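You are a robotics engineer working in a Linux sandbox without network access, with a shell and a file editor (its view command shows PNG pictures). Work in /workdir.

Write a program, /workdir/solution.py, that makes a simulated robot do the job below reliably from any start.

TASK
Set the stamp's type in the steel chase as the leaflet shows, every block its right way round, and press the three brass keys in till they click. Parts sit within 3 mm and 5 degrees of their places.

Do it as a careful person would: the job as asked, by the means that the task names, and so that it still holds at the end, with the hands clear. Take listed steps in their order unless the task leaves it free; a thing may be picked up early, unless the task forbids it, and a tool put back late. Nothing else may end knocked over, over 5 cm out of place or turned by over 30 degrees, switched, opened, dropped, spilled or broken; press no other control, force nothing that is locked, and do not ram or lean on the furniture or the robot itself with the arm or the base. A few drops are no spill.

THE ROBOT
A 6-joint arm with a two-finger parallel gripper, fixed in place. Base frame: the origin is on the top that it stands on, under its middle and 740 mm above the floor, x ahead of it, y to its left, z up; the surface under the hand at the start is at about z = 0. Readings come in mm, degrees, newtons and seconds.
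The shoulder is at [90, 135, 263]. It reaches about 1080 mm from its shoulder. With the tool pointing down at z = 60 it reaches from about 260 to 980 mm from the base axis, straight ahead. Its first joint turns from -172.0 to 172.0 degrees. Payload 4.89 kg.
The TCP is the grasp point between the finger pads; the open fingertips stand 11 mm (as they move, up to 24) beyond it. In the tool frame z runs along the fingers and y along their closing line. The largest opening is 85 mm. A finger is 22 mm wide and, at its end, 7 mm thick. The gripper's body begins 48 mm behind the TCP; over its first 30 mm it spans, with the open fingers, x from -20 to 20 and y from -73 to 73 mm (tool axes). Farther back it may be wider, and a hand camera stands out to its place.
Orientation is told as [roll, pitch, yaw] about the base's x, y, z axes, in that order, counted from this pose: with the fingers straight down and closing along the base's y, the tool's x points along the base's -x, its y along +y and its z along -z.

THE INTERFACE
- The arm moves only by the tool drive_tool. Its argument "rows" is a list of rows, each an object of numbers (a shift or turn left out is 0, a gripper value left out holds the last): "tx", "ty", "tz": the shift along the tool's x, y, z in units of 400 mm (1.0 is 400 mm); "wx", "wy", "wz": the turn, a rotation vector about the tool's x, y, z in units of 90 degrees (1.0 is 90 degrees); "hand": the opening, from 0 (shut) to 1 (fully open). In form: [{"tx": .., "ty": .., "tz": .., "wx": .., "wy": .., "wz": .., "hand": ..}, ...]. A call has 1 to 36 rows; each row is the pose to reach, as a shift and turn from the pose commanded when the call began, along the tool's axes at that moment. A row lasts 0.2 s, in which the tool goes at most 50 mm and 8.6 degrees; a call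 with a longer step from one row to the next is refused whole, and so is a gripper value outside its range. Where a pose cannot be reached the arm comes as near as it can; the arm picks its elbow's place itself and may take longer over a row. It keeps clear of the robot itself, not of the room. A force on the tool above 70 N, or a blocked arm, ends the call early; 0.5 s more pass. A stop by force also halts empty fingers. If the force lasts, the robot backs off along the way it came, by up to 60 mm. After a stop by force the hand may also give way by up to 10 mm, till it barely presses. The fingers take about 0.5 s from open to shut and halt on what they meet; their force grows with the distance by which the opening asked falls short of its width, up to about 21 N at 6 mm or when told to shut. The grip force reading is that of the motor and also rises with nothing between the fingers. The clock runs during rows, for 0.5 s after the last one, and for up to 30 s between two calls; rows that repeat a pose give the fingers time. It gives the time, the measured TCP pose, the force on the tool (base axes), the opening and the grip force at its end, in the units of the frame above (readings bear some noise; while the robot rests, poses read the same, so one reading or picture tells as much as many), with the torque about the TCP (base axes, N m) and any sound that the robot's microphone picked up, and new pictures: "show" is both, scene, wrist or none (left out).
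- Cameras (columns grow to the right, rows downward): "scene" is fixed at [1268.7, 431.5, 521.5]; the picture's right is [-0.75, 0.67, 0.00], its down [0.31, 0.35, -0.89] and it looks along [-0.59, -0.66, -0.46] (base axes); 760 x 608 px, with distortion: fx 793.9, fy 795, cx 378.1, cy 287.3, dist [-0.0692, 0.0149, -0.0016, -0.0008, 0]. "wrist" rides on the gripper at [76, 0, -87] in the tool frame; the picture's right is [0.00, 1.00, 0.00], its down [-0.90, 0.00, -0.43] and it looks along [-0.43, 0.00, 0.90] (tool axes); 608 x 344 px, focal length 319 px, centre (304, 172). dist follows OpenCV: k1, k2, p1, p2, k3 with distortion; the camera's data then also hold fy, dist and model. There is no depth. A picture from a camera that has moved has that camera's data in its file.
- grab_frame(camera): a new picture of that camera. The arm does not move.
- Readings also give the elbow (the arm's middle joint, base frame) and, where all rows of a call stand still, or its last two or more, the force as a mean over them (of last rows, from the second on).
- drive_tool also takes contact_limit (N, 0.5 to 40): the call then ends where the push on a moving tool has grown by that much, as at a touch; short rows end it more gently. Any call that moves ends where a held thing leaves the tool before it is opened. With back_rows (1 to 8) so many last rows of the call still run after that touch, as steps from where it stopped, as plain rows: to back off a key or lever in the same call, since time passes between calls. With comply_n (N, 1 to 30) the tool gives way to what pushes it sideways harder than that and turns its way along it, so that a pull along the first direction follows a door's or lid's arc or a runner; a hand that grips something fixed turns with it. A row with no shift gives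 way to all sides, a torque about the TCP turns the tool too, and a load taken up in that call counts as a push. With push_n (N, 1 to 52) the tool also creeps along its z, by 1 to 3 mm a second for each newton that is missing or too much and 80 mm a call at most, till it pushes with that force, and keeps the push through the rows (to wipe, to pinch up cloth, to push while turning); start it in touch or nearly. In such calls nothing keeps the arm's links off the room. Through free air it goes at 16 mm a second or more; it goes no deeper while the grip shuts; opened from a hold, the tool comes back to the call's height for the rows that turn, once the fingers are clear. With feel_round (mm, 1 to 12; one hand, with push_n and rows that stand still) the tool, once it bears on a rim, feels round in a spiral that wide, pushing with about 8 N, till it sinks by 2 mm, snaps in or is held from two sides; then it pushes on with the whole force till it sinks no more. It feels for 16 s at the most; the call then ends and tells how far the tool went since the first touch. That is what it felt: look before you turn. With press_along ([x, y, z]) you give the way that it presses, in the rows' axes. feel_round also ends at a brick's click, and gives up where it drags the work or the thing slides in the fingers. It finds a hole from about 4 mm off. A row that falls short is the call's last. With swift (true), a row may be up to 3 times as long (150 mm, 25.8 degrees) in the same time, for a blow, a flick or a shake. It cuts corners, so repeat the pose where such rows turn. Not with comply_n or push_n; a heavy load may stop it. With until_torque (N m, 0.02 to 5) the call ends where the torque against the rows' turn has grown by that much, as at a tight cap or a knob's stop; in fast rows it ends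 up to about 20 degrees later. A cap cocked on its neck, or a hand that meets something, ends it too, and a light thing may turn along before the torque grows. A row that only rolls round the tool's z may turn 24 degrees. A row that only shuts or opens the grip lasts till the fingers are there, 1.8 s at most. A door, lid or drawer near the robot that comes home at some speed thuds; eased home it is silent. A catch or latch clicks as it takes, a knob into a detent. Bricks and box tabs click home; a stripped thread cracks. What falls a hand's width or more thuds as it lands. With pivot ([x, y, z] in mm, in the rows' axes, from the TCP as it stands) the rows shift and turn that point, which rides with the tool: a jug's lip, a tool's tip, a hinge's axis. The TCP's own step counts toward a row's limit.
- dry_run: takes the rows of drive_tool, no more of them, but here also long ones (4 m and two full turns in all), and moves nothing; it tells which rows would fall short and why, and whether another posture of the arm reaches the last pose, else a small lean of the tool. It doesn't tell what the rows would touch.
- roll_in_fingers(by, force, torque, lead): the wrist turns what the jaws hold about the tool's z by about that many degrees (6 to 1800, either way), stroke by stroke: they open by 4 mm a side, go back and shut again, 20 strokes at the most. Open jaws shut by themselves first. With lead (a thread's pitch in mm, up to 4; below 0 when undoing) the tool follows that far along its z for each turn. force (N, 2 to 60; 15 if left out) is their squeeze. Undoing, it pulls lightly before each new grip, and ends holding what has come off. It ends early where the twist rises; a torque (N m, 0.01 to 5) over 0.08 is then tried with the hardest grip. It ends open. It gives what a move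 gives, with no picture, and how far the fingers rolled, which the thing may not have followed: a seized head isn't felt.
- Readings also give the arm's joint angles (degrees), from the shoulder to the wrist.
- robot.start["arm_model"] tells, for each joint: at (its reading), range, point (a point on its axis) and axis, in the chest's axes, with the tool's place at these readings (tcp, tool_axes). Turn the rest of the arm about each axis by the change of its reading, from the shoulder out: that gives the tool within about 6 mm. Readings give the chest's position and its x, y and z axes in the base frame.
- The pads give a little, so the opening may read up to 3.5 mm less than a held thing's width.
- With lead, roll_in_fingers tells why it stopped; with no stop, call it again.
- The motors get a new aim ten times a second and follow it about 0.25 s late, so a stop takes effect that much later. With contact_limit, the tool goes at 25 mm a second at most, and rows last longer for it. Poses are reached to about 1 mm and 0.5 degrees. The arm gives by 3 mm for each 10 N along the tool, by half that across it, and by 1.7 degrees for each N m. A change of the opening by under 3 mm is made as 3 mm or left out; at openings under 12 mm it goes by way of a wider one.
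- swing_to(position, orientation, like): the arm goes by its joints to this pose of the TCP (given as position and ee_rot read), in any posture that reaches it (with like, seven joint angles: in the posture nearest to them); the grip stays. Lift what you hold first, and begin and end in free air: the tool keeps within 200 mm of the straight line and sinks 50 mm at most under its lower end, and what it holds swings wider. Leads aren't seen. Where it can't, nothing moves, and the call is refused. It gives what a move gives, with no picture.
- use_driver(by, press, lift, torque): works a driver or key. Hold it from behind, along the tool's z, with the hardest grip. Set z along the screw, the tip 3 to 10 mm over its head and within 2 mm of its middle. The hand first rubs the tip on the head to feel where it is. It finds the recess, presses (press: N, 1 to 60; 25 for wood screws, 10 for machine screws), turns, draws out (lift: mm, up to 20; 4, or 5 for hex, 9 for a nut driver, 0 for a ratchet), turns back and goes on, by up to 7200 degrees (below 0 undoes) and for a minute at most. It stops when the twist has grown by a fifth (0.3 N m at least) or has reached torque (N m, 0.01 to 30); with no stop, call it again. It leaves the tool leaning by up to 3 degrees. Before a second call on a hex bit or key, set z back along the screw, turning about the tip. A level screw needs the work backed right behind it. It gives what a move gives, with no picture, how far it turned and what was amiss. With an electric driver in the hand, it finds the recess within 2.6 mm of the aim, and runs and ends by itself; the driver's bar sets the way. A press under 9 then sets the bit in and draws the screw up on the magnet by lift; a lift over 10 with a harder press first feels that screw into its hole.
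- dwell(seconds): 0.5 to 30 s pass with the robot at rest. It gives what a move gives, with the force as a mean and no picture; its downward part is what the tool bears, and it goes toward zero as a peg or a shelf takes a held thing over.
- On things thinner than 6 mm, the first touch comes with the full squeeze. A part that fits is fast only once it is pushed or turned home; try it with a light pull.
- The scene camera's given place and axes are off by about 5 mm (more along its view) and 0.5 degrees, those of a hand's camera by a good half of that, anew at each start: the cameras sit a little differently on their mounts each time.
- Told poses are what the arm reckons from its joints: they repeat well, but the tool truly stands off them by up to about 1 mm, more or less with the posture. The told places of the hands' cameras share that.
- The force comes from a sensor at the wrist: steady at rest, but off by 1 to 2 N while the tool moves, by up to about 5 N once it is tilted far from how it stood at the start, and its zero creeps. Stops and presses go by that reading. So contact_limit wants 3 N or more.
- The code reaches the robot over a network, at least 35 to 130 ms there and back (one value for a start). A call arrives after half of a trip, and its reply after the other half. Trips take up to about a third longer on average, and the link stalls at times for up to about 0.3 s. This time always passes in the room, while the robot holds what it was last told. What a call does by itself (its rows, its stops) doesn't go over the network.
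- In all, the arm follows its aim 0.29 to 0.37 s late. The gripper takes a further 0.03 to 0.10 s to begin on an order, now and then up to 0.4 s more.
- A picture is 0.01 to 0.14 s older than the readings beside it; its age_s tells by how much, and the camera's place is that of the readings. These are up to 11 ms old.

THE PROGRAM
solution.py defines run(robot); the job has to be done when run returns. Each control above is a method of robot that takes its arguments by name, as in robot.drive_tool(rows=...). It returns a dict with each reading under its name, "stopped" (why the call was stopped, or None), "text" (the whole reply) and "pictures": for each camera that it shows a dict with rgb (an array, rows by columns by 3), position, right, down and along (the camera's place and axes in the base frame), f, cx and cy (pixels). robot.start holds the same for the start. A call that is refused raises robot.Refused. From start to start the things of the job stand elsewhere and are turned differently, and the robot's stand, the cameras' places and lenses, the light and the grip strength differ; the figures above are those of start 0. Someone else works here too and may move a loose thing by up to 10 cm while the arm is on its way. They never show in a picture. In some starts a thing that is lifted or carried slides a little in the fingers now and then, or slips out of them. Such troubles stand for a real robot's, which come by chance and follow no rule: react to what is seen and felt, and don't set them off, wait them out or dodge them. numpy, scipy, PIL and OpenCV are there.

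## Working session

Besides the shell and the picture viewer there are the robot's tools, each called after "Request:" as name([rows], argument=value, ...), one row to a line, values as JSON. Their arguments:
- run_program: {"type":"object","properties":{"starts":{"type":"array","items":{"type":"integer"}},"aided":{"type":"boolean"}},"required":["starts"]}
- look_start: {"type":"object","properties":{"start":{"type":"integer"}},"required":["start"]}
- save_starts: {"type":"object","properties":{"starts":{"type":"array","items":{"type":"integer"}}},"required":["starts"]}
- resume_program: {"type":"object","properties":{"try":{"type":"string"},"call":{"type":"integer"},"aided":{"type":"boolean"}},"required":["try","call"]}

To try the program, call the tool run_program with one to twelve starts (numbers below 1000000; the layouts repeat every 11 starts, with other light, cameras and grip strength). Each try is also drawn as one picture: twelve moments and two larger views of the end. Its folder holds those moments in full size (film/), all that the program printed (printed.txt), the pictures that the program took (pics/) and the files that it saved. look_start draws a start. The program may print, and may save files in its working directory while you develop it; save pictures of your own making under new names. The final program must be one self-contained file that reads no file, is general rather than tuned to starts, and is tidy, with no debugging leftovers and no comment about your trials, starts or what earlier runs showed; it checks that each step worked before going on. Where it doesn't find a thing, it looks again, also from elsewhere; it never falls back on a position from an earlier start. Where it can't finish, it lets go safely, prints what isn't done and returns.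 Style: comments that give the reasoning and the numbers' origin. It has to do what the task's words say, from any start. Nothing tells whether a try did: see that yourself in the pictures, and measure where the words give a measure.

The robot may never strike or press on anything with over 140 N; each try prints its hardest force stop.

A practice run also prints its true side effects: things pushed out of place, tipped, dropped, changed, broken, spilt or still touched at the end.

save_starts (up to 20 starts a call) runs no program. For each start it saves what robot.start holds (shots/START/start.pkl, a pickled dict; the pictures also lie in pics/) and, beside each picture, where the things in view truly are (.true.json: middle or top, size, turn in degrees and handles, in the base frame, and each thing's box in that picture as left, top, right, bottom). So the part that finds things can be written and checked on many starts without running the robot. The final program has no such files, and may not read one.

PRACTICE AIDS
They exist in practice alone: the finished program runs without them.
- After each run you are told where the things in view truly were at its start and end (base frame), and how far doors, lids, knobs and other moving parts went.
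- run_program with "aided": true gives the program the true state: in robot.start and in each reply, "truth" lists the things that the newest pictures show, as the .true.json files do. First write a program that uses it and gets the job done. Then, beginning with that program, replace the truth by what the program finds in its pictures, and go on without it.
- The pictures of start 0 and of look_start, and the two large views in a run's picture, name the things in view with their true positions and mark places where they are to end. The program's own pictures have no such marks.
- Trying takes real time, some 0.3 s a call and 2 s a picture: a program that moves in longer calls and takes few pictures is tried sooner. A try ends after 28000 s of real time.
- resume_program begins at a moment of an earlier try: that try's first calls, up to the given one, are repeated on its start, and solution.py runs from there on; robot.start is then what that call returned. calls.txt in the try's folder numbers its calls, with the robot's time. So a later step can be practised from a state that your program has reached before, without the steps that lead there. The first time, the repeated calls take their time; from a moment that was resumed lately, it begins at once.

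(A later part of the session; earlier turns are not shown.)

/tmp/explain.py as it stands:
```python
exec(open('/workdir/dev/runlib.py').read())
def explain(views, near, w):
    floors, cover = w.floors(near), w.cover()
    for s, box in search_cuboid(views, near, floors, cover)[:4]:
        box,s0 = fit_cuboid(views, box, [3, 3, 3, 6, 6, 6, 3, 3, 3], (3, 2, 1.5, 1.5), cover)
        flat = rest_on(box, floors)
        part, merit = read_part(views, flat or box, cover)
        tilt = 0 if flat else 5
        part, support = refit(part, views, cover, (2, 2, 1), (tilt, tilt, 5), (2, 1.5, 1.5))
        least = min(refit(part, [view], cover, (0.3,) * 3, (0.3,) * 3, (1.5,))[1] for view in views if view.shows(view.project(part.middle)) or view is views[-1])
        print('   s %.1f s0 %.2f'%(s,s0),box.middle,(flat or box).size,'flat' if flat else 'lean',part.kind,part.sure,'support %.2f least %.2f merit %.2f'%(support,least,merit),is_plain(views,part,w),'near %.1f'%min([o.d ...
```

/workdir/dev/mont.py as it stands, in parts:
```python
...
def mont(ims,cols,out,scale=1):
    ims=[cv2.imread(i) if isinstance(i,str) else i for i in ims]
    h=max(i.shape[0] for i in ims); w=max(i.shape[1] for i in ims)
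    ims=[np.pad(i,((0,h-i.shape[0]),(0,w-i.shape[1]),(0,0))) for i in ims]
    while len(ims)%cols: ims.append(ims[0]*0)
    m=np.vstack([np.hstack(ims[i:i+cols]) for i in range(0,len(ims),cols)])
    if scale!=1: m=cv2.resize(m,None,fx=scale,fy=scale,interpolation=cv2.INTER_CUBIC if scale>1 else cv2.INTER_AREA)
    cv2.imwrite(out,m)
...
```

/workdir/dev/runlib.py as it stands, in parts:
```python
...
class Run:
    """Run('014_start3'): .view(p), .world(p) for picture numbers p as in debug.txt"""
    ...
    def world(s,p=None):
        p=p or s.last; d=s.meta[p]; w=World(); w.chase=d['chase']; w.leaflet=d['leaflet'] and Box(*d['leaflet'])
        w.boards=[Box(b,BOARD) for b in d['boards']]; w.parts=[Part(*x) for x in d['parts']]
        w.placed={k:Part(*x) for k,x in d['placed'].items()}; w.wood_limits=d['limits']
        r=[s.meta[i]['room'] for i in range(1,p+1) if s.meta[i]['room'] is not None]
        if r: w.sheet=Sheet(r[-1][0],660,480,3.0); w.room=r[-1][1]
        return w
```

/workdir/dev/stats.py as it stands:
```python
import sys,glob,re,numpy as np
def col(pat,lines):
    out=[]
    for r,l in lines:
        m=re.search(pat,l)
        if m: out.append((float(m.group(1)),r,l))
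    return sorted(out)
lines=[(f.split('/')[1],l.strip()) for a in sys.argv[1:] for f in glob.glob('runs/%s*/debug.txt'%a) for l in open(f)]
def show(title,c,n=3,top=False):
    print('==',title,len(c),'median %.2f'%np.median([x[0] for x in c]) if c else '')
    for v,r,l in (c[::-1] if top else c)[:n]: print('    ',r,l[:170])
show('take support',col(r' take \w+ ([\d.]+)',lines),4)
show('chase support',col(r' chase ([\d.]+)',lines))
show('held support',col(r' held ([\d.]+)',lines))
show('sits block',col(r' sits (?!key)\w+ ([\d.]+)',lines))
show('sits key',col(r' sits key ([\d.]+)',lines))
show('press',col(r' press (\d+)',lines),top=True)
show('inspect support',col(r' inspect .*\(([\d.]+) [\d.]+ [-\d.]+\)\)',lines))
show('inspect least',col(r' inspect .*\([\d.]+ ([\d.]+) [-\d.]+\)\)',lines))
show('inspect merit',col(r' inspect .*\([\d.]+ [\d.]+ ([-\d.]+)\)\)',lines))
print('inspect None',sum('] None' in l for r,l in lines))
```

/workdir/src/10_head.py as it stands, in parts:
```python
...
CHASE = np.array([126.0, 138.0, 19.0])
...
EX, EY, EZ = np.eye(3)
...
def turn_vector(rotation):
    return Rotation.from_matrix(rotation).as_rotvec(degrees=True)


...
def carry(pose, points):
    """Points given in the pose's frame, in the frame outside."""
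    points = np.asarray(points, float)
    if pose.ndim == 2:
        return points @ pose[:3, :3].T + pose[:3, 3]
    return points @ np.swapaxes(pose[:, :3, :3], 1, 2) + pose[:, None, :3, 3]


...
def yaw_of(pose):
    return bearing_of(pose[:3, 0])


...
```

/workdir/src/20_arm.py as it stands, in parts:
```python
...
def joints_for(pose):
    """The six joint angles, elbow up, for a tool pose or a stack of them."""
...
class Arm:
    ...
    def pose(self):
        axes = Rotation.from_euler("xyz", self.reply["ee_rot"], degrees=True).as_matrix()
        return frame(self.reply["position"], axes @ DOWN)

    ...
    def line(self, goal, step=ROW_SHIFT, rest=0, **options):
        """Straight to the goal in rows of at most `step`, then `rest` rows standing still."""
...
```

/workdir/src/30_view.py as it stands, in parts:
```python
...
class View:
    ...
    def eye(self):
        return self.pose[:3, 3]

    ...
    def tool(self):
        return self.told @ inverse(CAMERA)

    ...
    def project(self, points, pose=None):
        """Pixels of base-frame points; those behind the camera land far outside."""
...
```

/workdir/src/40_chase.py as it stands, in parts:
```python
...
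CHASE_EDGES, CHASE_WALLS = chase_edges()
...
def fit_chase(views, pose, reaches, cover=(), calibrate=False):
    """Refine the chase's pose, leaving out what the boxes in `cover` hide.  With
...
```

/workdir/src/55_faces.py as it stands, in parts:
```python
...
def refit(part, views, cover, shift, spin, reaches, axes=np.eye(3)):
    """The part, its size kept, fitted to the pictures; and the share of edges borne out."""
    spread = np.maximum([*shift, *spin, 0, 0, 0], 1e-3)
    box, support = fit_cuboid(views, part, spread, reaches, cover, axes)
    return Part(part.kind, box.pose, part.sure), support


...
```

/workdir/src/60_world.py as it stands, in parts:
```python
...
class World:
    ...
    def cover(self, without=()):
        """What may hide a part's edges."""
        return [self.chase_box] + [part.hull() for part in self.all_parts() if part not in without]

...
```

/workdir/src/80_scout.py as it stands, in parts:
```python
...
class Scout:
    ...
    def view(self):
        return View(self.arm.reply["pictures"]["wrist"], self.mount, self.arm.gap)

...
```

```bash
cd /workdir; cp solution.py dev/good_v027.py; ls runs/027_start34; grep -B6 -A4 "TROUBLE" runs/027_start34/debug.txt | cut -c1-190; echo; grep -B7 -A3 "TROUBLE" runs/027_start32/debug.txt | cut -c1-190
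```

```text
calls.txt
debug.txt
film
film.png
meta.pkl
pics
printed.txt
solution.py
c365 p146 791s   down [-6.1  0.3 -0.9]
c367 p146 795s   slid [0.3 0.4 0.9]
c370 p147 797s   sits tree 0.65 0.30 [-0.8  0.   0. ] ()
c370 p147 804s stage key skew 0 0 up 0.00 1.00 [644.7 169.8  11.3]
c372 p148 809s take key 0.87 [ 0.3 -0.   0.1] lean 34 24.00 34.00
c376 p148 812s    STOP stopped in row 4: the held thing left the tool; the commanded pose is now the measured one
c376 p148 812s TROUBLE key the part slipped out
c379 p151 820s inspect [623.7  52.9  17.5] (key True [622.1  55.6   7.9] 0.00 (0.88 0.92 0.50)) 3
c379 p151 826s stage key skew 0 0 up 0.00 1.00 [644.7 169.8  11.3]
c382 p152 834s take key 0.82 [-0.1 -0.1  0. ] lean 35 24.00 34.00
c387 p152 841s    STOP stopped in row 20: the held thing left the tool; the commanded pose is now the measured one
c387 p152 841s TROUBLE key the part slipped out
c390 p155 848s inspect [643.7 161.1  13. ] None 3
c397 p162 868s inspect [720.4 133.6  13. ] (key False [727.5 133.7  11.3] -1.00 (0.68 0.61 0.14)) 5
c397 p162 878s stage key skew 0 0 up 0.00 1.00 [590.7 170.1  11.3]
c400 p163 887s take key 0.86 [ 1.2  0.4 -0.1] lean 40 24.00 34.00
c412 p166 905s inspect [591.3 169.9  13. ] (key True [591.  170.6  11.5] 1.00 (0.81 0.88 0.68)) 3
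c412 p166 905s staged key True
c414 p167 908s take key 0.93 [ 0.3  0.2 -0.1] lean 0 24.00 34.00
c418 p167 911s    STOP stopped in row 4: the held thing left the tool; the commanded pose is now the measured one
c418 p167 911s TROUBLE key the part slipped out
c421 p170 918s inspect [591.5 170.6  13. ] (key True [586.1 160.3  11.6] 1.00 (0.82 0.91 0.73)) 3
c423 p171 922s take key 0.95 [ 0.2  0.3 -0.1] lean 0 24.00 34.00
c428 p172 928s   chase 0.95 [-0.8 -0.1 -0.3] 0.03
c428 p172 928s   held 0.75 [0.4 0.  0.4] [-0.   1.   0.1] ()

c236 p127 631s   held 0.96 [-0.4  0.   0.3] [-0.   0.6 -0. ] ()
c238 p127 635s   down [-5.8  0.5  0.5]
c240 p127 638s   slid [0.1 0.3 1.6]
c243 p128 641s   sits A 0.87 0.46 [0. 0. 0.] ()
c243 p128 645s stage D skew 0 0 up 0.00 0.00 [ 658.  -278.1   12.2]
c244 p129 648s take D 0.74 [-0.   0.6 -0. ] lean 5 19.00 29.00
c256 p132 668s inspect [ 657.6 -278.2   12.5] None 3
c256 p132 668s TROUBLE D the part is not where it was put
c259 p135 678s inspect [ 657.6 -278.2   12.5] None 3
c264 p140 692s inspect [ 655.  -279.4   12.5] None 3
c267 p143 705s inspect [ 416.8 -425.6   17. ] None 3
--
c499 p205 1133s   touch [-0.1  0.7  0.8] [ 2.7  2.7 -1.   2. ]
c500 p205 1136s   press 7 [-1.5  0.8  6. ] [-0.5  0.7  0.6]
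c501 p205 1139s    heard snap
c501 p205 1139s   press 12 [-1.5  0.1 10.5] [-0.2  0.5 -0.5]
c502 p205 1145s stage key skew 0 0 up 0.00 1.00 [ 594.7 -163.4   11.1]
c505 p206 1152s take key 0.86 [-0.8  0.2 -0.1] lean 40 24.00 34.00
c510 p206 1159s    STOP stopped in row 18: the held thing left the tool; the commanded pose is now the measured one
c510 p206 1159s TROUBLE key the part slipped out
c513 p209 1170s inspect [ 520.1 -191.8   12.7] None 3
c518 p214 1184s inspect [ 508.  -128.8   12.7] (key True [ 507.4 -121.8   11.1] 1.00 (0.56 0.74 0.82)) 3
c519 p215 1187s take key 0.93 [-0.1  0.1  0. ] lean 0 24.00 34.00
```

```bash
cd /workdir && grep -B4 -A2 "TROUBLE" runs/027_start36/debug.txt | cut -c1-190; python3 dev/stats.py 027
```

```text
c109 p92 357s   sits H 0.83 0.53 [0.  0.7 0. ] ()
c109 p92 367s stage A skew 0 0 up -0.00 1.00 [ 504.1 -406.6    9.8]
c112 p93 376s take A 0.85 [-0.3 -0.1 -0.4] lean 39 24.00 34.00
c117 p93 384s    STOP stopped in row 17: the held thing left the tool; the commanded pose is now the measured one
c117 p93 384s TROUBLE A the part slipped out
c120 p96 394s inspect [ 504.9 -469.6   11.1] None 3
c129 p104 435s inspect [ 690.5 -599.5   11.1] (A False [ 699.6 -608.3   12.2] -1.00 (0.70 0.67 0.23)) 6
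--
c260 p136 686s staged A True
c260 p136 695s stage A skew 0 0 up -0.00 1.00 [ 504.1 -406.6    9.8]
c262 p137 704s take A 0.73 [0.4 0.1 0. ] lean 45 22.00 32.00
c266 p137 708s    STOP stopped in row 4: the held thing left the tool; the commanded pose is now the measured one
c266 p137 708s TROUBLE A the part slipped out
c273 p143 740s inspect [ 503.7 -406.5   11.4] (A False [ 525.9 -394.2   12.9] -1.00 (0.74 0.74 0.23)) 6
c273 p143 750s stage A skew 0 0 up -1.00 0.00 [ 504.1 -381.1   11.3]
--
c302 p151 811s inspect [ 504.3 -382.1   11.4] (A True [ 504.  -382.6   10.1] 1.00 (0.79 0.78 0.89)) 3
c302 p151 811s staged A True
c303 p152 814s take A 0.92 [-0.1  0.1  0.1] lean 0 24.00 34.00
c308 p153 819s    STOP stopped in row 6: the held thing left the tool; the commanded pose is now the measured one
c308 p153 819s TROUBLE A the part slipped out
c311 p156 827s inspect [ 423.6 -581.6   25.9] None 3
c316 p161 839s inspect [ 464.2 -511.3   11.4] (A True [ 460.4 -517.1   10. ] 1.00 (0.69 0.80 0.73)) 3
--
c329 p165 866s inspect [ 504.4 -406.6   11.4] (A True [ 504.2 -406.7   10.1] 1.00 (0.80 0.80 0.89)) 3
c329 p165 866s staged A True
c330 p166 869s take A 0.88 [0.1 0.  0. ] lean 0 24.00 34.00
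c335 p167 873s    STOP stopped in row 3: the held thing left the tool; the commanded pose is now the measured one
c335 p167 873s TROUBLE A the part slipped out
c338 p170 880s inspect [ 469.6 -501.2   11.4] None 3
c347 p178 909s inspect [ 545.  -447.9   11.4] (A False [ 546.2 -446.1   11. ] -0.00 (0.60 0.55 0.00)) 6
--
c421 p196 1042s staged E True
c422 p197 1043s take E 0.81 [-0.3  0.1  0.1] lean 0 24.00 34.00
c427 p198 1049s   chase 0.97 [ 0.4 -0.1 -0. ] -0.03
c427 p198 1049s   held 0.55 [-0.7  0.  -0.2] [ 0.   1.7 -0. ] ()
c427 p198 1049s TROUBLE E the part has slid in the fingers
c435 p201 1066s inspect [ 504.2 -406.5   11.3] (E True [ 504.2 -406.6   10.3] 1.00 (0.81 0.82 0.79)) 3
c437 p202 1070s take E 0.83 [-0.2  0.   0. ] lean 0 24.00 34.00
== take support 153 median 0.87
     027_start36 c290 p148 791s take A 0.63 [0.3 0.2 0.1] lean 39 22.00 32.00
     027_start35 c101 p71 247s take N 0.65 [ 0. -0. -0.] lean 5 24.00 34.00
     027_start35 c216 p99 468s take D 0.65 [-0.1  0.1 -0.1] lean 0 24.00 34.00
     027_start35 c131 p78 297s take D 0.66 [ 0.3 -0.1 -0. ] lean 0 24.00 34.00
== chase support 91 median 0.95
     027_start34 c177 p110 496s   chase 0.84 [-0.  -0.7  0.1] -0.07
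     027_start34 c281 p134 675s   chase 0.84 [-0.2 -0.1  0.1] 0.09
     027_start34 c208 p117 552s   chase 0.86 [-0.   1.1 -0.2] 0.06
== held support 91 median 0.92
     027_start36 c427 p198 1049s   held 0.55 [-0.7  0.  -0.2] [ 0.   1.7 -0. ] ()
     027_start33 c240 p101 455s   held 0.59 [-0.1 -0.   0.1] [-0.   1.2  0. ] ()
     027_start35 c352 p126 705s   held 0.71 [ 0.6 -0.2 -0.2] [-0.  -1.7 -0. ] ()
== sits block 144 median 0.82
     027_start33 c221 p96 423s   sits E 0.64 0.17 [-0.8  0.   0. ] ()
     027_start33 c253 p102 474s   sits moon 0.65 0.26 [ 0.  -0.7  0. ] ()
     027_start34 c370 p147 797s   sits tree 0.65 0.30 [-0.8  0.   0. ] ()
== sits key 38 median 0.95
     027_start31 c452 p168 958s   sits key 0.85 [-0.9 -0.8  0.2] ()
     027_start32 c548 p219 1237s   sits key 0.87 [-1.7 -0.   0.6] ()
     027_start35 c449 p143 872s   sits key 0.89 [-0.3 -0.3  0.1] ()
== press 34 median 7.00
     027_start36 c664 p241 1453s   press 12 [-0.7  0.5 10.4] [ 0.2 -0.  -0.5]
     027_start36 c606 p230 1343s   press 12 [ 0.7 -0.3 10.9] [-0.9 -0.5 -0. ]
     027_start36 c577 p227 1299s   press 12 [ 0.7  0.7 10.5] [-0.3  0.2  0.4]
== inspect support 153 median 0.76
     027_start32 c158 p108 496s inspect [ 656.6 -278.3   12.3] (N True [ 655.9 -278.    10.4] 1.00 (0.48 0.43 0.51)) 3
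     027_start32 c33 p33 83s inspect [ 669.5 -706.7   21.2] (N True [ 670.  -703.1   19.7] 1.00 (0.48 0.55 0.62)) 3
     027_start32 c24 p24 58s inspect [ 647.3 -582.2   21.2] (H True [ 646.7 -581.1   19.7] 1.00 (0.50 0.52 0.56)) 3
== inspect least 153 median 0.77
     027_start32 c96 p94 364s inspect [ 546.9 -580.5   12.2] (A True [ 548.3 -579.6   12.4] 0.00 (0.59 0.40 0.71)) 3
     027_start32 c289 p165 808s inspect [ 653.5 -278.    12.5] (D True [ 658.3 -277.6   12.1] 0.00 (0.55 0.41 0.57)) 3
     027_start32 c63 p61 176s inspect [ 516.6 -289.    16.7] (key False [ 511.9 -281.8   17.1] 0.00 (0.59 0.41 0.25)) 5
== inspect merit 153 median 0.71
     027_start36 c347 p178 909s inspect [ 545.  -447.9   11.4] (A False [ 546.2 -446.1   11. ] -0.00 (0.60 0.55 0.00)) 6
     027_start34 c397 p162 868s inspect [720.4 133.6  13. ] (key False [727.5 133.7  11.3] -1.00 (0.68 0.61 0.14)) 5
     027_start36 c129 p104 435s inspect [ 690.5 -599.5   11.1] (A False [ 699.6 -608.3   12.2] -1.00 (0.70 0.67 0.23)) 6
inspect None 106
```

```bash
cd /workdir && grep "inspect\|TROUBLE\|stage " runs/027_start32/debug.txt | cut -c1-150 | head -70; cat dev/mont.py
```

```text
c21 p21 49s inspect [ 619.2 -519.9   12.2] (D True [ 615.3 -517.6   13. ] 0.00 (0.58 0.55 0.44)) 4
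c24 p24 58s inspect [ 647.3 -582.2   21.2] (H True [ 646.7 -581.1   19.7] 1.00 (0.50 0.52 0.56)) 3
c27 p27 66s inspect [ 739.1 -595.2   21.2] (D True [ 738.4 -593.3   19.6] 1.00 (0.52 0.57 0.58)) 3
c30 p30 74s inspect [ 740.3 -675.8   21.2] (M True [ 737.  -671.4   20. ] 1.00 (0.55 0.65 0.63)) 3
c33 p33 83s inspect [ 669.5 -706.7   21.2] (N True [ 670.  -703.1   19.7] 1.00 (0.48 0.55 0.62)) 3
c36 p36 91s inspect [ 555.2 -620.1   16.7] None 3
c39 p39 99s inspect [ 508.6 -590.2   12.2] (moon True [ 507.1 -590.5   10.8] 1.00 (0.54 0.69 0.64)) 3
c42 p42 107s inspect [ 366.2 -469.6   12.2] (tree True [ 365.1 -468.8   11. ] 1.00 (0.60 0.59 0.72)) 3
c45 p45 116s inspect [ 237.8 -371.7   12.2] (heart True [ 238.8 -370.8   10.4] 1.00 (0.60 0.42 0.73)) 3
c48 p48 125s inspect [ 396.4 -298.6   21.2] (star True [ 396.5 -300.5   19.5] 1.00 (0.53 0.74 0.66)) 3
c53 p53 144s inspect [ 383.8 -237.7   21.2] (key False [ 387.9 -235.    17.1] 0.00 (0.52 0.49 0.32)) 5
c56 p56 153s inspect [ 436.1 -253.4   21.2] (key True [ 439.5 -253.1   20. ] 1.00 (0.61 0.77 0.67)) 3
c63 p61 176s inspect [ 516.6 -289.    16.7] (key False [ 511.9 -281.8   17.1] 0.00 (0.59 0.41 0.25)) 5
c66 p64 186s inspect [ 917.3 -604.2   12.2] (A True [ 917.5 -601.2   11.3] 1.00 (0.61 0.71 0.83)) 3
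c69 p67 197s inspect [ 863.4 -671.9   12.2] (E True [ 864.3 -672.9   11.1] 1.00 (0.71 0.58 0.70)) 3
c72 p70 209s inspect [ 544.  -580.4   12.2] None 3
c75 p73 221s inspect [ 259.2 -305.3   16.7] None 3
c78 p76 239s inspect [ 404.4 -434.4   16.7] None 3
c96 p94 364s inspect [ 546.9 -580.5   12.2] (A True [ 548.3 -579.6   12.4] 0.00 (0.59 0.40 0.71)) 3
c112 p97 399s stage A skew 0 0 up 0.00 1.00 [ 658.  -278.1   10.7]
c127 p101 435s inspect [ 656.7 -277.    12.5] (A True [ 656.1 -276.7   11. ] 1.00 (0.61 0.51 0.78)) 3
c144 p104 466s stage N skew 0 0 up 1.00 1.00 [ 658.  -278.1   10.7]
c158 p108 496s inspect [ 656.6 -278.3   12.3] (N True [ 655.9 -278.    10.4] 1.00 (0.48 0.43 0.51)) 3
c189 p114 543s stage M skew 0 0 up 1.00 1.00 [ 658.  -278.1   10.7]
c203 p118 571s inspect [ 658.  -278.7   12.5] (M True [ 658.  -278.6   11. ] 1.00 (0.54 0.62 0.73)) 3
c216 p121 593s stage A skew 0 0 up 1.00 1.00 [ 658.  -278.1   10.7]
c230 p125 621s inspect [ 658.1 -279.7   12.4] (A True [ 657.6 -279.2   11.2] 1.00 (0.62 0.56 0.75)) 3
c243 p128 645s stage D skew 0 0 up 0.00 0.00 [ 658.  -278.1   12.2]
c256 p132 668s inspect [ 657.6 -278.2   12.5] None 3
c256 p132 668s TROUBLE D the part is not where it was put
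c259 p135 678s inspect [ 657.6 -278.2   12.5] None 3
c264 p140 692s inspect [ 655.  -279.4   12.5] None 3
c267 p143 705s inspect [ 416.8 -425.6   17. ] None 3
c270 p146 716s inspect [ 536.1 -295.9   17. ] None 3
c289 p165 808s inspect [ 653.5 -278.    12.5] (D True [ 658.3 -277.6   12.1] 0.00 (0.55 0.41 0.57)) 3
c289 p165 817s stage D skew 0 0 up 0.00 1.00 [ 658.  -278.1   10.7]
c304 p169 847s inspect [ 658.9 -278.3   12.5] (D True [ 657.9 -278.4   11.4] 1.00 (0.54 0.49 0.61)) 3
c318 p172 866s stage E skew 0 0 up 1.00 1.00 [ 658.  -278.1   10.7]
c332 p176 888s inspect [ 656.6 -278.8   12.4] (E True [ 656.8 -279.    11.3] 1.00 (0.54 0.77 0.64)) 3
c381 p185 949s stage heart skew 0 0 up 1.00 1.00 [ 594.7 -163.4   10.7]
c395 p189 971s inspect [ 594.3 -162.6   12.3] (heart True [ 594.6 -162.6   11. ] 1.00 (0.56 0.74 0.78)) 3
c461 p198 1071s stage key skew 0 0 up 0.00 1.00 [ 594.7 -163.4   11.1]
c476 p202 1100s inspect [ 594.5 -164.2   12.4] (key True [ 594.4 -164.3   11.2] 1.00 (0.63 0.82 0.61)) 3
c502 p205 1145s stage key skew 0 0 up 0.00 1.00 [ 594.7 -163.4   11.1]
c510 p206 1159s TROUBLE key the part slipped out
c513 p209 1170s inspect [ 520.1 -191.8   12.7] None 3
c518 p214 1184s inspect [ 508.  -128.8   12.7] (key True [ 507.4 -121.8   11.1] 1.00 (0.56 0.74 0.82)) 3
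import sys,cv2,numpy as np
def mont(ims,cols,out,scale=1):
    ims=[cv2.imread(i) if isinstance(i,str) else i for i in ims]
    h=max(i.shape[0] for i in ims); w=max(i.shape[1] for i in ims)
    ims=[np.pad(i,((0,h-i.shape[0]),(0,w-i.shape[1]),(0,0))) for i in ims]
    while len(ims)%cols: ims.append(ims[0]*0)
    m=np.vstack([np.hstack(ims[i:i+cols]) for i in range(0,len(ims),cols)])
    if scale!=1: m=cv2.resize(m,None,fx=scale,fy=scale,interpolation=cv2.INTER_CUBIC if scale>1 else cv2.INTER_AREA)
    cv2.imwrite(out,m)
if __name__=='__main__':
    mont(sys.argv[3:],int(sys.argv[1]),'/workdir/v/a.png',float(sys.argv[2]))
```

```bash
cd /workdir && cat > /tmp/t2.py <<'EOF'
exec(open('/tmp/explain.py').read())
sys.path.insert(0,'/workdir/dev')
from mont import mont
r=Run('027_start32')
ims=[]
for ps,c in (((130,131,132),(658,-278,12)),((68,69,70),(548,-579.6,12)),((22,23,24),(646.7,-581,20))):
    for p in ps:
        v=r.view(p); x,y=np.round(v.project(np.array(c,float))).astype(int)
        im=np.pad(v.rgb[...,::-1],((60,60),(60,60),(0,0)))[y:y+120,x:x+120]
        ims.append(cv2.resize(im,None,fx=3,fy=3,interpolation=cv2.INTER_CUBIC))
mont(ims,3,'/workdir/v/a.png')
for ps,c in (((130,131,132),(657.6,-278.2,12.5)),((133,134,135),(657.6,-278.2,12.5)),((138,139,140),(655,-279.4,12.5)),((68,69,70),(544,-580.4,12.2))):
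    print(ps); explain([r.view(p) for p in ps],np.array(c),r.world(ps[-1]))
print(r.meta[r.last]['error'])
EOF
python3 /tmp/t2.py
```

```text
(130, 131, 132)
   s 9.8 s0 0.54 [ 658.2 -277.7   12.2] [18.7 21.2 23.4] flat D True support 0.51 least 0.47 merit 0.56 True near 99.0
   s 9.5 s0 0.59 [ 658.2 -277.5   12.1] [21.2 19.1 23.4] flat D True support 0.51 least 0.45 merit 0.59 True near 99.0
   s 9.3 s0 0.53 [ 658.2 -277.3   12.6] [18.3 21.7 23.5] flat D True support 0.51 least 0.45 merit 0.41 True near 99.0
   s 7.9 s0 0.53 [ 658.3 -277.9   12.3] [21.3 23.5 18.5] flat D True support 0.51 least 0.43 merit 0.55 True near 99.0
(133, 134, 135)
   s 9.6 s0 0.54 [ 658.  -277.6   11.9] [21.1 18.9 23.3] flat D True support 0.54 least 0.34 merit 0.55 True near 99.0
   s 8.9 s0 0.57 [ 658.1 -277.4   12.6] [21.4 18.2 23.5] flat D True support 0.54 least 0.34 merit 0.48 True near 99.0
   s 8.4 s0 0.56 [ 658.  -278.9   12.7] [22.3 22.7 17.7] flat moon False support 0.38 least 0.27 merit 0.05 True near 99.0
   s 8.3 s0 0.52 [ 657.8 -277.4   13.3] [18.4 21.1 23.5] flat D True support 0.55 least 0.34 merit 0.47 True near 99.0
(138, 139, 140)
   s 10.0 s0 0.60 [ 658.  -277.6   12.3] [21.3 19.1 23.3] flat D True support 0.59 least 0.37 merit 0.55 True near 99.0
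   s 9.4 s0 0.59 [ 658.  -277.6   12.3] [19.  21.3 23.3] flat D True support 0.60 least 0.38 merit 0.56 True near 99.0
   s 8.9 s0 0.59 [ 658.  -277.6   12.4] [21.3 19.  23.3] flat D True support 0.60 least 0.38 merit 0.56 True near 99.0
   s 8.0 s0 0.57 [ 658.  -277.5   12.4] [18.8 21.3 23.4] flat D True support 0.59 least 0.37 merit 0.55 True near 99.0
(68, 69, 70)
   s 11.1 s0 0.62 [ 548.  -579.6   12.2] [22.  20.5 23.9] flat A True support 0.63 least 0.32 merit 0.75 True near 33.4
   s 10.5 s0 0.62 [ 548.  -579.6   12.2] [22.  20.5 24. ] flat A True support 0.63 least 0.33 merit 0.75 True near 33.4
   s 9.8 s0 0.61 [ 547.9 -579.5   12.4] [20.5 23.8 22.1] flat A True support 0.63 least 0.32 merit 0.74 True near 33.3
   s 9.6 s0 0.57 [ 548.  -580.3   12. ] [21.  20.8 23.4] flat A True support 0.63 least 0.33 merit 0.60 True near 33.4
[[ 1.  -0.  -0.   2.7]
 [ 0.   1.   0.   0.9]
 [ 0.  -0.   1.  -4.6]
 [ 0.   0.   0.   1. ]]
```

View /workdir/v/a.png

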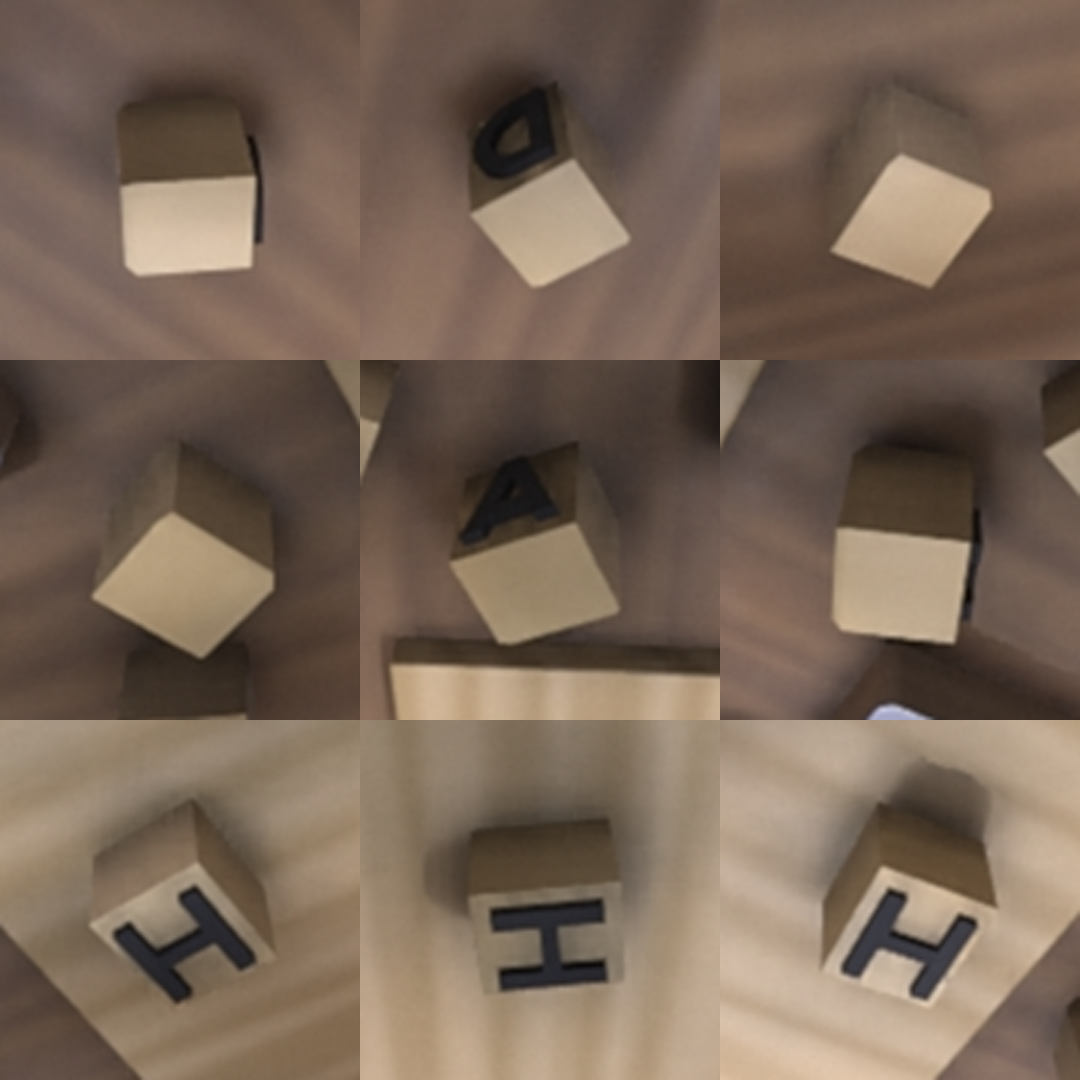

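```bash
cd /workdir && cat > /tmp/t3.py <<'EOF'
exec(open('/tmp/explain.py').read())
np.set_printoptions(precision=2)
for name in ('027_start32','027_start31'):
    r=Run(name); print(name, r.meta[r.last]['error'][:3,3], turn_vector(r.meta[r.last]['error'][:3,:3]), r.meta[5]['cam']['f'])
    n=0
    for l in open(r.dir+'/debug.txt'):
        m=re.match(r'c\d+ p(\d+) \d+s inspect .*\((\w+) True .* 3$',l.strip())
        if not m: continue
        p=int(m.group(1)); w=r.world(p+1); part=w.parts[-1]
        if part.kind!=m.group(2): continue
        out=[]
        for q in (p-2,p-1,p):
            v=r.view(q)
            f0,s0=refit(part,[v],w.cover([part]),(0.01,)*3,(0.01,)*3,(1.5,))
            f,s=refit(part,[v],w.cover([part]),(2,2,0.01),(0.01,)*3,(3,2,1.5),v.pose[:3,:3])
            out.append('%.2f>%.2f %s'%(s0,s,v.project(f.middle)-v.project(part.middle)))
        print('  ',part.kind,' | '.join(out)); n+=1
        if n>8: break
EOF
python3 /tmp/t3.py
```

```text
027_start32 [ 2.69  0.93 -4.58] [-0.08 -0.31  0.35] 318.9
   H 0.55>0.60 [ 0.53 -0.02] | 0.51>0.79 [ 1.27 -0.24] | 0.45>0.71 [1.39 1.  ]
   D 0.74>0.85 [0.41 0.31] | 0.37>0.62 [1.07 0.97] | 0.40>0.88 [ 1.57 -0.24]
   M 0.49>0.66 [1.12 0.02] | 0.56>0.64 [ 0.8  -0.05] | 0.62>0.72 [0.07 0.71]
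   N 0.64>0.74 [ 0.63 -0.16] | 0.35>0.59 [ 1.55 -0.87] | 0.52>0.56 [0.41 0.25]
   moon 0.57>0.74 [ 0.82 -0.19] | 0.53>0.68 [0.93 0.6 ] | 0.49>0.76 [ 1.22 -0.3 ]
   tree 0.41>0.71 [ 1.33 -0.82] | 0.52>0.85 [1.66 0.36] | 0.84>0.86 [ 0.23 -0.02]
   heart 0.65>0.89 [0.82 0.01] | 0.90>0.91 [-0.08  0.03] | 0.28>0.80 [2.08 0.39]
   star 0.41>0.78 [ 1.54 -0.15] | 0.52>0.78 [0.89 0.27] | 0.64>0.73 [0.52 0.18]
   key 0.59>0.78 [ 0.86 -0.26] | 0.60>0.77 [0.83 0.23] | 0.63>0.72 [0.59 0.21]
027_start31 [ 0.78 -0.14 -1.18] [-0.2   0.1  -0.37] 318.9
   D 0.71>0.77 [-0.62 -0.3 ] | 0.74>0.75 [-0.18 -0.09] | 0.77>0.83 [-0.33 -0.08]
   D 0.86>0.86 [-0.02 -0.11] | 0.84>0.90 [-0.29 -0.17] | 0.84>0.87 [-0.15  0.24]
   A 0.89>0.93 [-0.29  0.1 ] | 0.62>0.75 [-0.47 -0.43] | 0.89>0.90 [-0.11 -0.04]
   M 0.79>0.82 [-0.13  0.16] | 0.69>0.72 [-0.35  0.22] | 0.78>0.79 [-0.05 -0.16]
   N 0.60>0.72 [-0.56  0.64] | 0.89>0.93 [-0.26 -0.09] | 0.79>0.80 [-0.05 -0.13]
   E 0.81>0.82 [ 0.09 -0.2 ] | 0.74>0.77 [-0.24 -0.41] | 0.70>0.82 [-0.94  0.15]
   A 0.84>0.84 [0.01 0.06] | 0.85>0.85 [ 0.09 -0.01] | 0.85>0.85 [ 0.02 -0.17]
   moon 0.73>0.76 [-0.15 -0.36] | 0.85>0.86 [-0.07  0.14] | 0.75>0.78 [-0.27  0.09]
   star 0.84>0.88 [-0.29 -0.07] | 0.81>0.89 [-0.34 -0.16] | 0.68>0.82 [-0.55  0.28]
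```

```bash
cd /workdir && cat > /tmp/t4.py <<'EOF'
exec(open('/tmp/explain.py').read())
np.set_printoptions(precision=2)
sys.path.insert(0,'/workdir/dev')
from mont import mont
r=Run('027_start32')
cal=[p for p in r.meta if not np.allclose(r.meta[p]['error'],np.eye(4))][0]
print('first calibrated pic',cal)
w=r.world(cal); ims=[]
for q in [1]+list(range(cal-4,cal)):
    v=r.view(q)
    _,_,s0=fit_chase([v],w.chase,(1.5,))
    c,_,s=fit_chase([v],w.chase,(4,3,2,1.5))
    top=carry(w.chase,CHASE[2]*EZ)
    print(q,'dist %.0f'%np.linalg.norm(v.eye-top),v.project(top),'%.2f %.2f'%(s0,s),v.project(carry(c,CHASE[2]*EZ))-v.project(top),'J',joints_for(v.tool).round())
    im=cv2.resize(v.rgb[...,::-1],None,fx=2,fy=2,interpolation=cv2.INTER_CUBIC)
    for e in carry(w.chase,CHASE_EDGES):
        a,b=(v.project(e)+0.5)*2-0.5; cv2.line(im,tuple(np.round(a*16).astype(int)),tuple(np.round(b*16).astype(int)),(0,255,0),1,cv2.LINE_AA,4)
    x,y=np.round(v.project(top)*2).astype(int); ims.append(np.pad(im,((300,300),(300,300),(0,0)))[y+20:y+580,x:x+600])
mont(ims[1:],2,'/workdir/v/a.png')
print(w.chase[:3,3],yaw_of(w.chase))
for q in (22,23,24,25,26,27,130,131,132): v=r.view(q); print(q,joints_for(v.tool).round())
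EOF
python3 /tmp/t4.py; grep "  chase" runs/027_start32/debug.txt | cut -c1-80
```

```text
first calibrated pic 18
1 dist 415 [301.81  73.03] 0.98 0.98 [0.11 0.04] J [-43.  33.  65.  94. 101. -72.]
14 dist 173 [301.55 177.13] 0.96 0.96 [0.08 0.12] J [ -54.   40.   92.  132.   90. -144.]
15 dist 215 [240.23 176.6 ] 0.97 0.97 [ 0.07 -0.09] J [-60.  30. 109. 145.  79. -90.]
16 dist 244 [241.06 138.74] 0.97 0.97 [-0.23  0.25] J [-40.  39.  85. 115. 113. -68.]
17 dist 194 [301.29 140.43] 0.96 0.96 [-0.03 -0.21] J [-37.  52.  72. 107. 124. -92.]
[ 564.19 -456.05    0.25] 134.83270141455998
22 [-50.  61.  52. 111. 102. 115.]
23 [-56.  53.  72. 135.  85. -10.]
24 [ -56.   65.   42.   97.   83. -132.]
25 [ -53.   77.   19.   91.   79. -144.]
26 [-49.  64.  50. 125.  92. -19.]
27 [-47.  80.  14.  98. 102. 103.]
130 [ -39.   44.   85.  118.   85. -129.]
131 [-40.  37. 106. 152.  82.  -9.]
132 [-32.  41.  95. 136. 102. 118.]
c103 p96 377s   chase 0.98 [-1.   0.3  0.3] 0.06
c134 p103 450s   chase 0.97 [ 0.4 -0.4 -0.2] -0.04
c164 p110 507s   chase 0.97 [ 0.  -0.9  0.1] -0.11
c179 p113 529s   chase 0.96 [-0.1  0.9  0.1] 0.06
c209 p120 582s   chase 0.97 [ 0.3 -0.8 -0.1] 0.01
c236 p127 631s   chase 0.97 [-0.2  0.1  0.1] -0.03
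c311 p171 857s   chase 0.97 [ 0.1  0.1 -0.2] 0.04
c339 p178 897s   chase 0.95 [ 0.2 -0.5 -0. ] -0.04
c358 p181 918s   chase 0.96 [-0.1  0.7 -0.1] 0.01
c371 p184 936s   chase 0.98 [0.2 0.1 0.1] 0.01
c401 p191 979s   chase 0.98 [-0.2 -0.1  0.2] 0.02
c417 p194 1000s   chase 0.97 [ 0.4 -0.2 -0. ] 0.16
c433 p197 1019s   chase 0.93 [-0.6 -0.6 -0.1] -0.11
c482 p204 1109s   chase 0.94 [0.3 0.6 0.3] -0.07
c524 p216 1194s   chase 0.96 [ 0.1 -0.2 -0.5] -0.05
```

View /workdir/v/a.png

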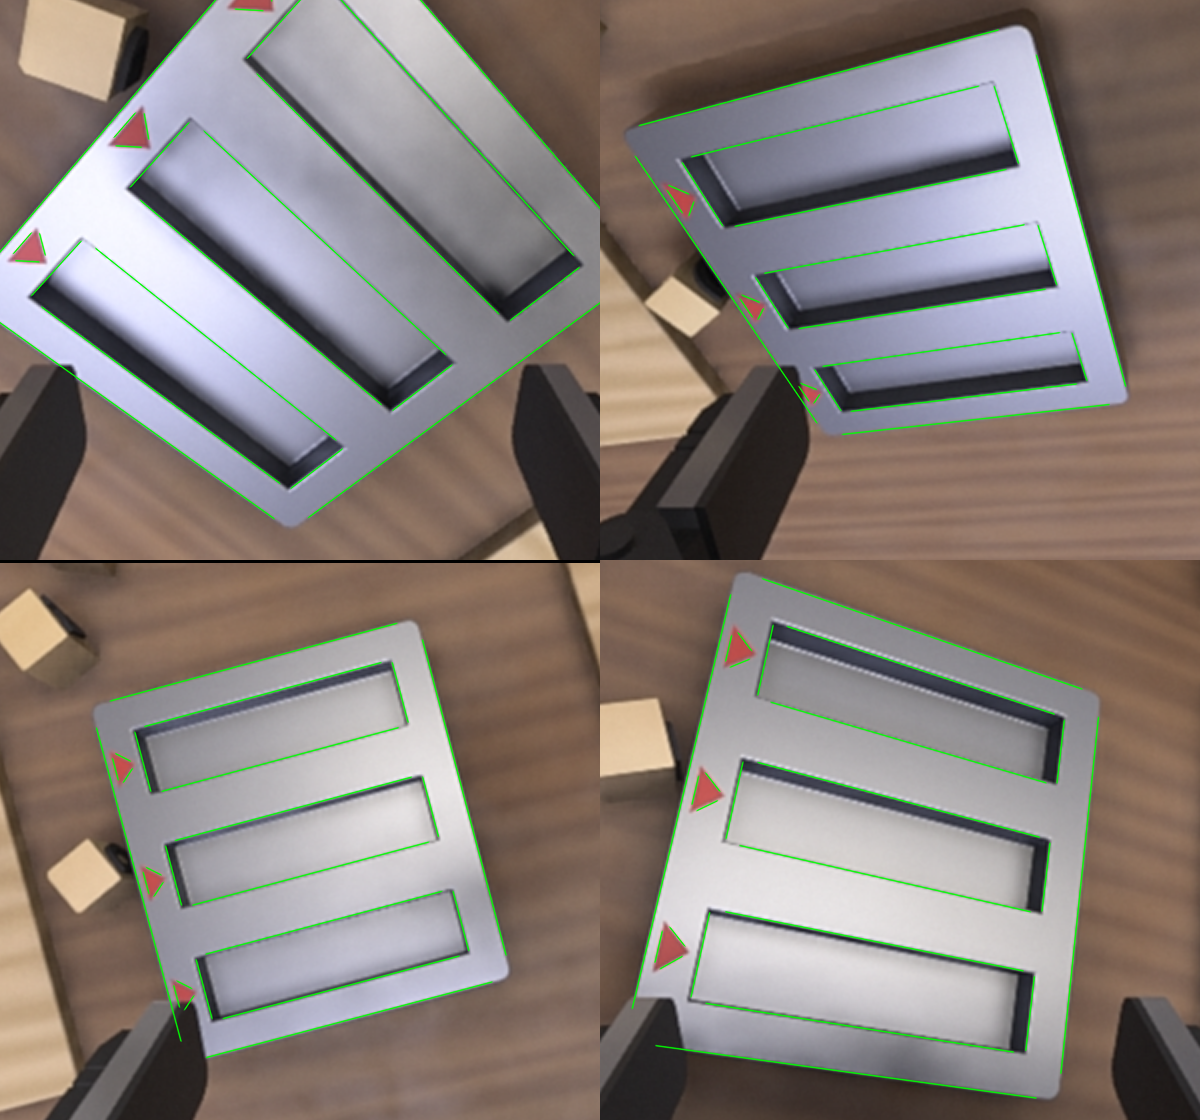

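```bash
cd /workdir && cat > /tmp/t5.py <<'EOF'
exec(open('/tmp/explain.py').read())
np.set_printoptions(precision=2)
import os
for d in sorted(glob.glob('/workdir/runs/01[89]_*')+glob.glob('/workdir/runs/020_*')+glob.glob('/workdir/runs/027_*')) if len(sys.argv)<2 else sorted(glob.glob('/workdir/runs/%s*'%sys.argv[1])):
    r=Run(os.path.basename(d))
    cal=[p for p in r.meta if not np.allclose(r.meta[p]['error'],np.eye(4))][0]
    V=[r.view(q) for q in range(cal-4,cal)]
    ys=np.array([v.tool[:3,1] for v in V]); zs=np.array([v.tool[:3,2] for v in V])
    res=[];sup=[]
    for l in open(r.dir+'/debug.txt'):
        m=re.match(r'c\d+ p(\d+) \d+s inspect .*\((\w+) True .* 3$',l.strip())
        if not m: continue
        p=int(m.group(1)); w=r.world(p+1); part=w.parts[-1]
        if part.kind!=m.group(2): continue
        for q in (p-2,p-1,p):
            v=r.view(q)
            f,s=refit(part,[v],w.cover([part]),(2,2,0.01),(0.01,)*3,(3,2,1.5),v.pose[:3,:3])
            res.append(v.project(f.middle)-v.project(part.middle))
        sup.append(refit(part,[r.view(q) for q in (p-2,p-1,p)],w.cover([part]),(0.01,)*3,(0.01,)*3,(1.5,))[1])
        if len(sup)>9: break
    print(os.path.basename(d),'spread y %.2f z %.2f'%(np.sqrt(ys.var(0).sum()),np.sqrt(zs.var(0).sum())),'bias',np.mean(res,0),'sd',np.std(res,0),'support %.2f'%np.median(sup),'z %.1f'%r.meta[cal]['chase'][2,3])
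EOF
python3 /tmp/t5.py
```

```text
018_start6 spread y 0.89 z 0.24 bias [0.13 0.  ] sd [0.2  0.24] support 0.81 z -0.3
018_start7 spread y 0.50 z 0.40 bias [0.24 0.04] sd [0.14 0.23] support 0.71 z -0.5
019_start1 spread y 0.87 z 0.22 bias [-0.29  0.01] sd [0.19 0.22] support 0.80 z -0.1
019_start2 spread y 0.91 z 0.26 bias [ 0.27 -0.  ] sd [0.32 0.34] support 0.73 z -0.9
019_start4 spread y 0.87 z 0.22 bias [ 0.12 -0.03] sd [0.16 0.19] support 0.80 z -0.3
019_start5 spread y 0.44 z 0.33 bias [-0.39 -0.02] sd [0.27 0.27] support 0.69 z -0.7
020_start0 spread y 0.44 z 0.33 bias [-0.36 -0.03] sd [0.2  0.25] support 0.72 z 0.0
020_start10 spread y 0.44 z 0.33 bias [-0.09  0.01] sd [0.19 0.18] support 0.85 z -0.2
020_start8 spread y 0.91 z 0.23 bias [-0.29 -0.01] sd [0.28 0.25] support 0.71 z 0.1
020_start9 spread y 0.50 z 0.40 bias [-0.11  0.02] sd [0.19 0.19] support 0.82 z 0.2
027_start31 spread y 0.50 z 0.40 bias [-0.24 -0.03] sd [0.22 0.22] support 0.77 z 0.3
027_start32 spread y 0.44 z 0.33 bias [0.9  0.05] sd [0.51 0.44] support 0.54 z 0.2
027_start33 spread y 0.44 z 0.33 bias [-0.55 -0.01] sd [0.42 0.21] support 0.71 z 0.1
027_start34 spread y 0.87 z 0.22 bias [0.4  0.01] sd [0.39 0.32] support 0.76 z 0.5
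027_start35 spread y 0.91 z 0.26 bias [-0.19 -0.02] sd [0.22 0.31] support 0.76 z -0.4
027_start36 spread y 0.90 z 0.31 bias [ 0.06 -0.04] sd [0.19 0.3 ] support 0.75 z -0.7
```

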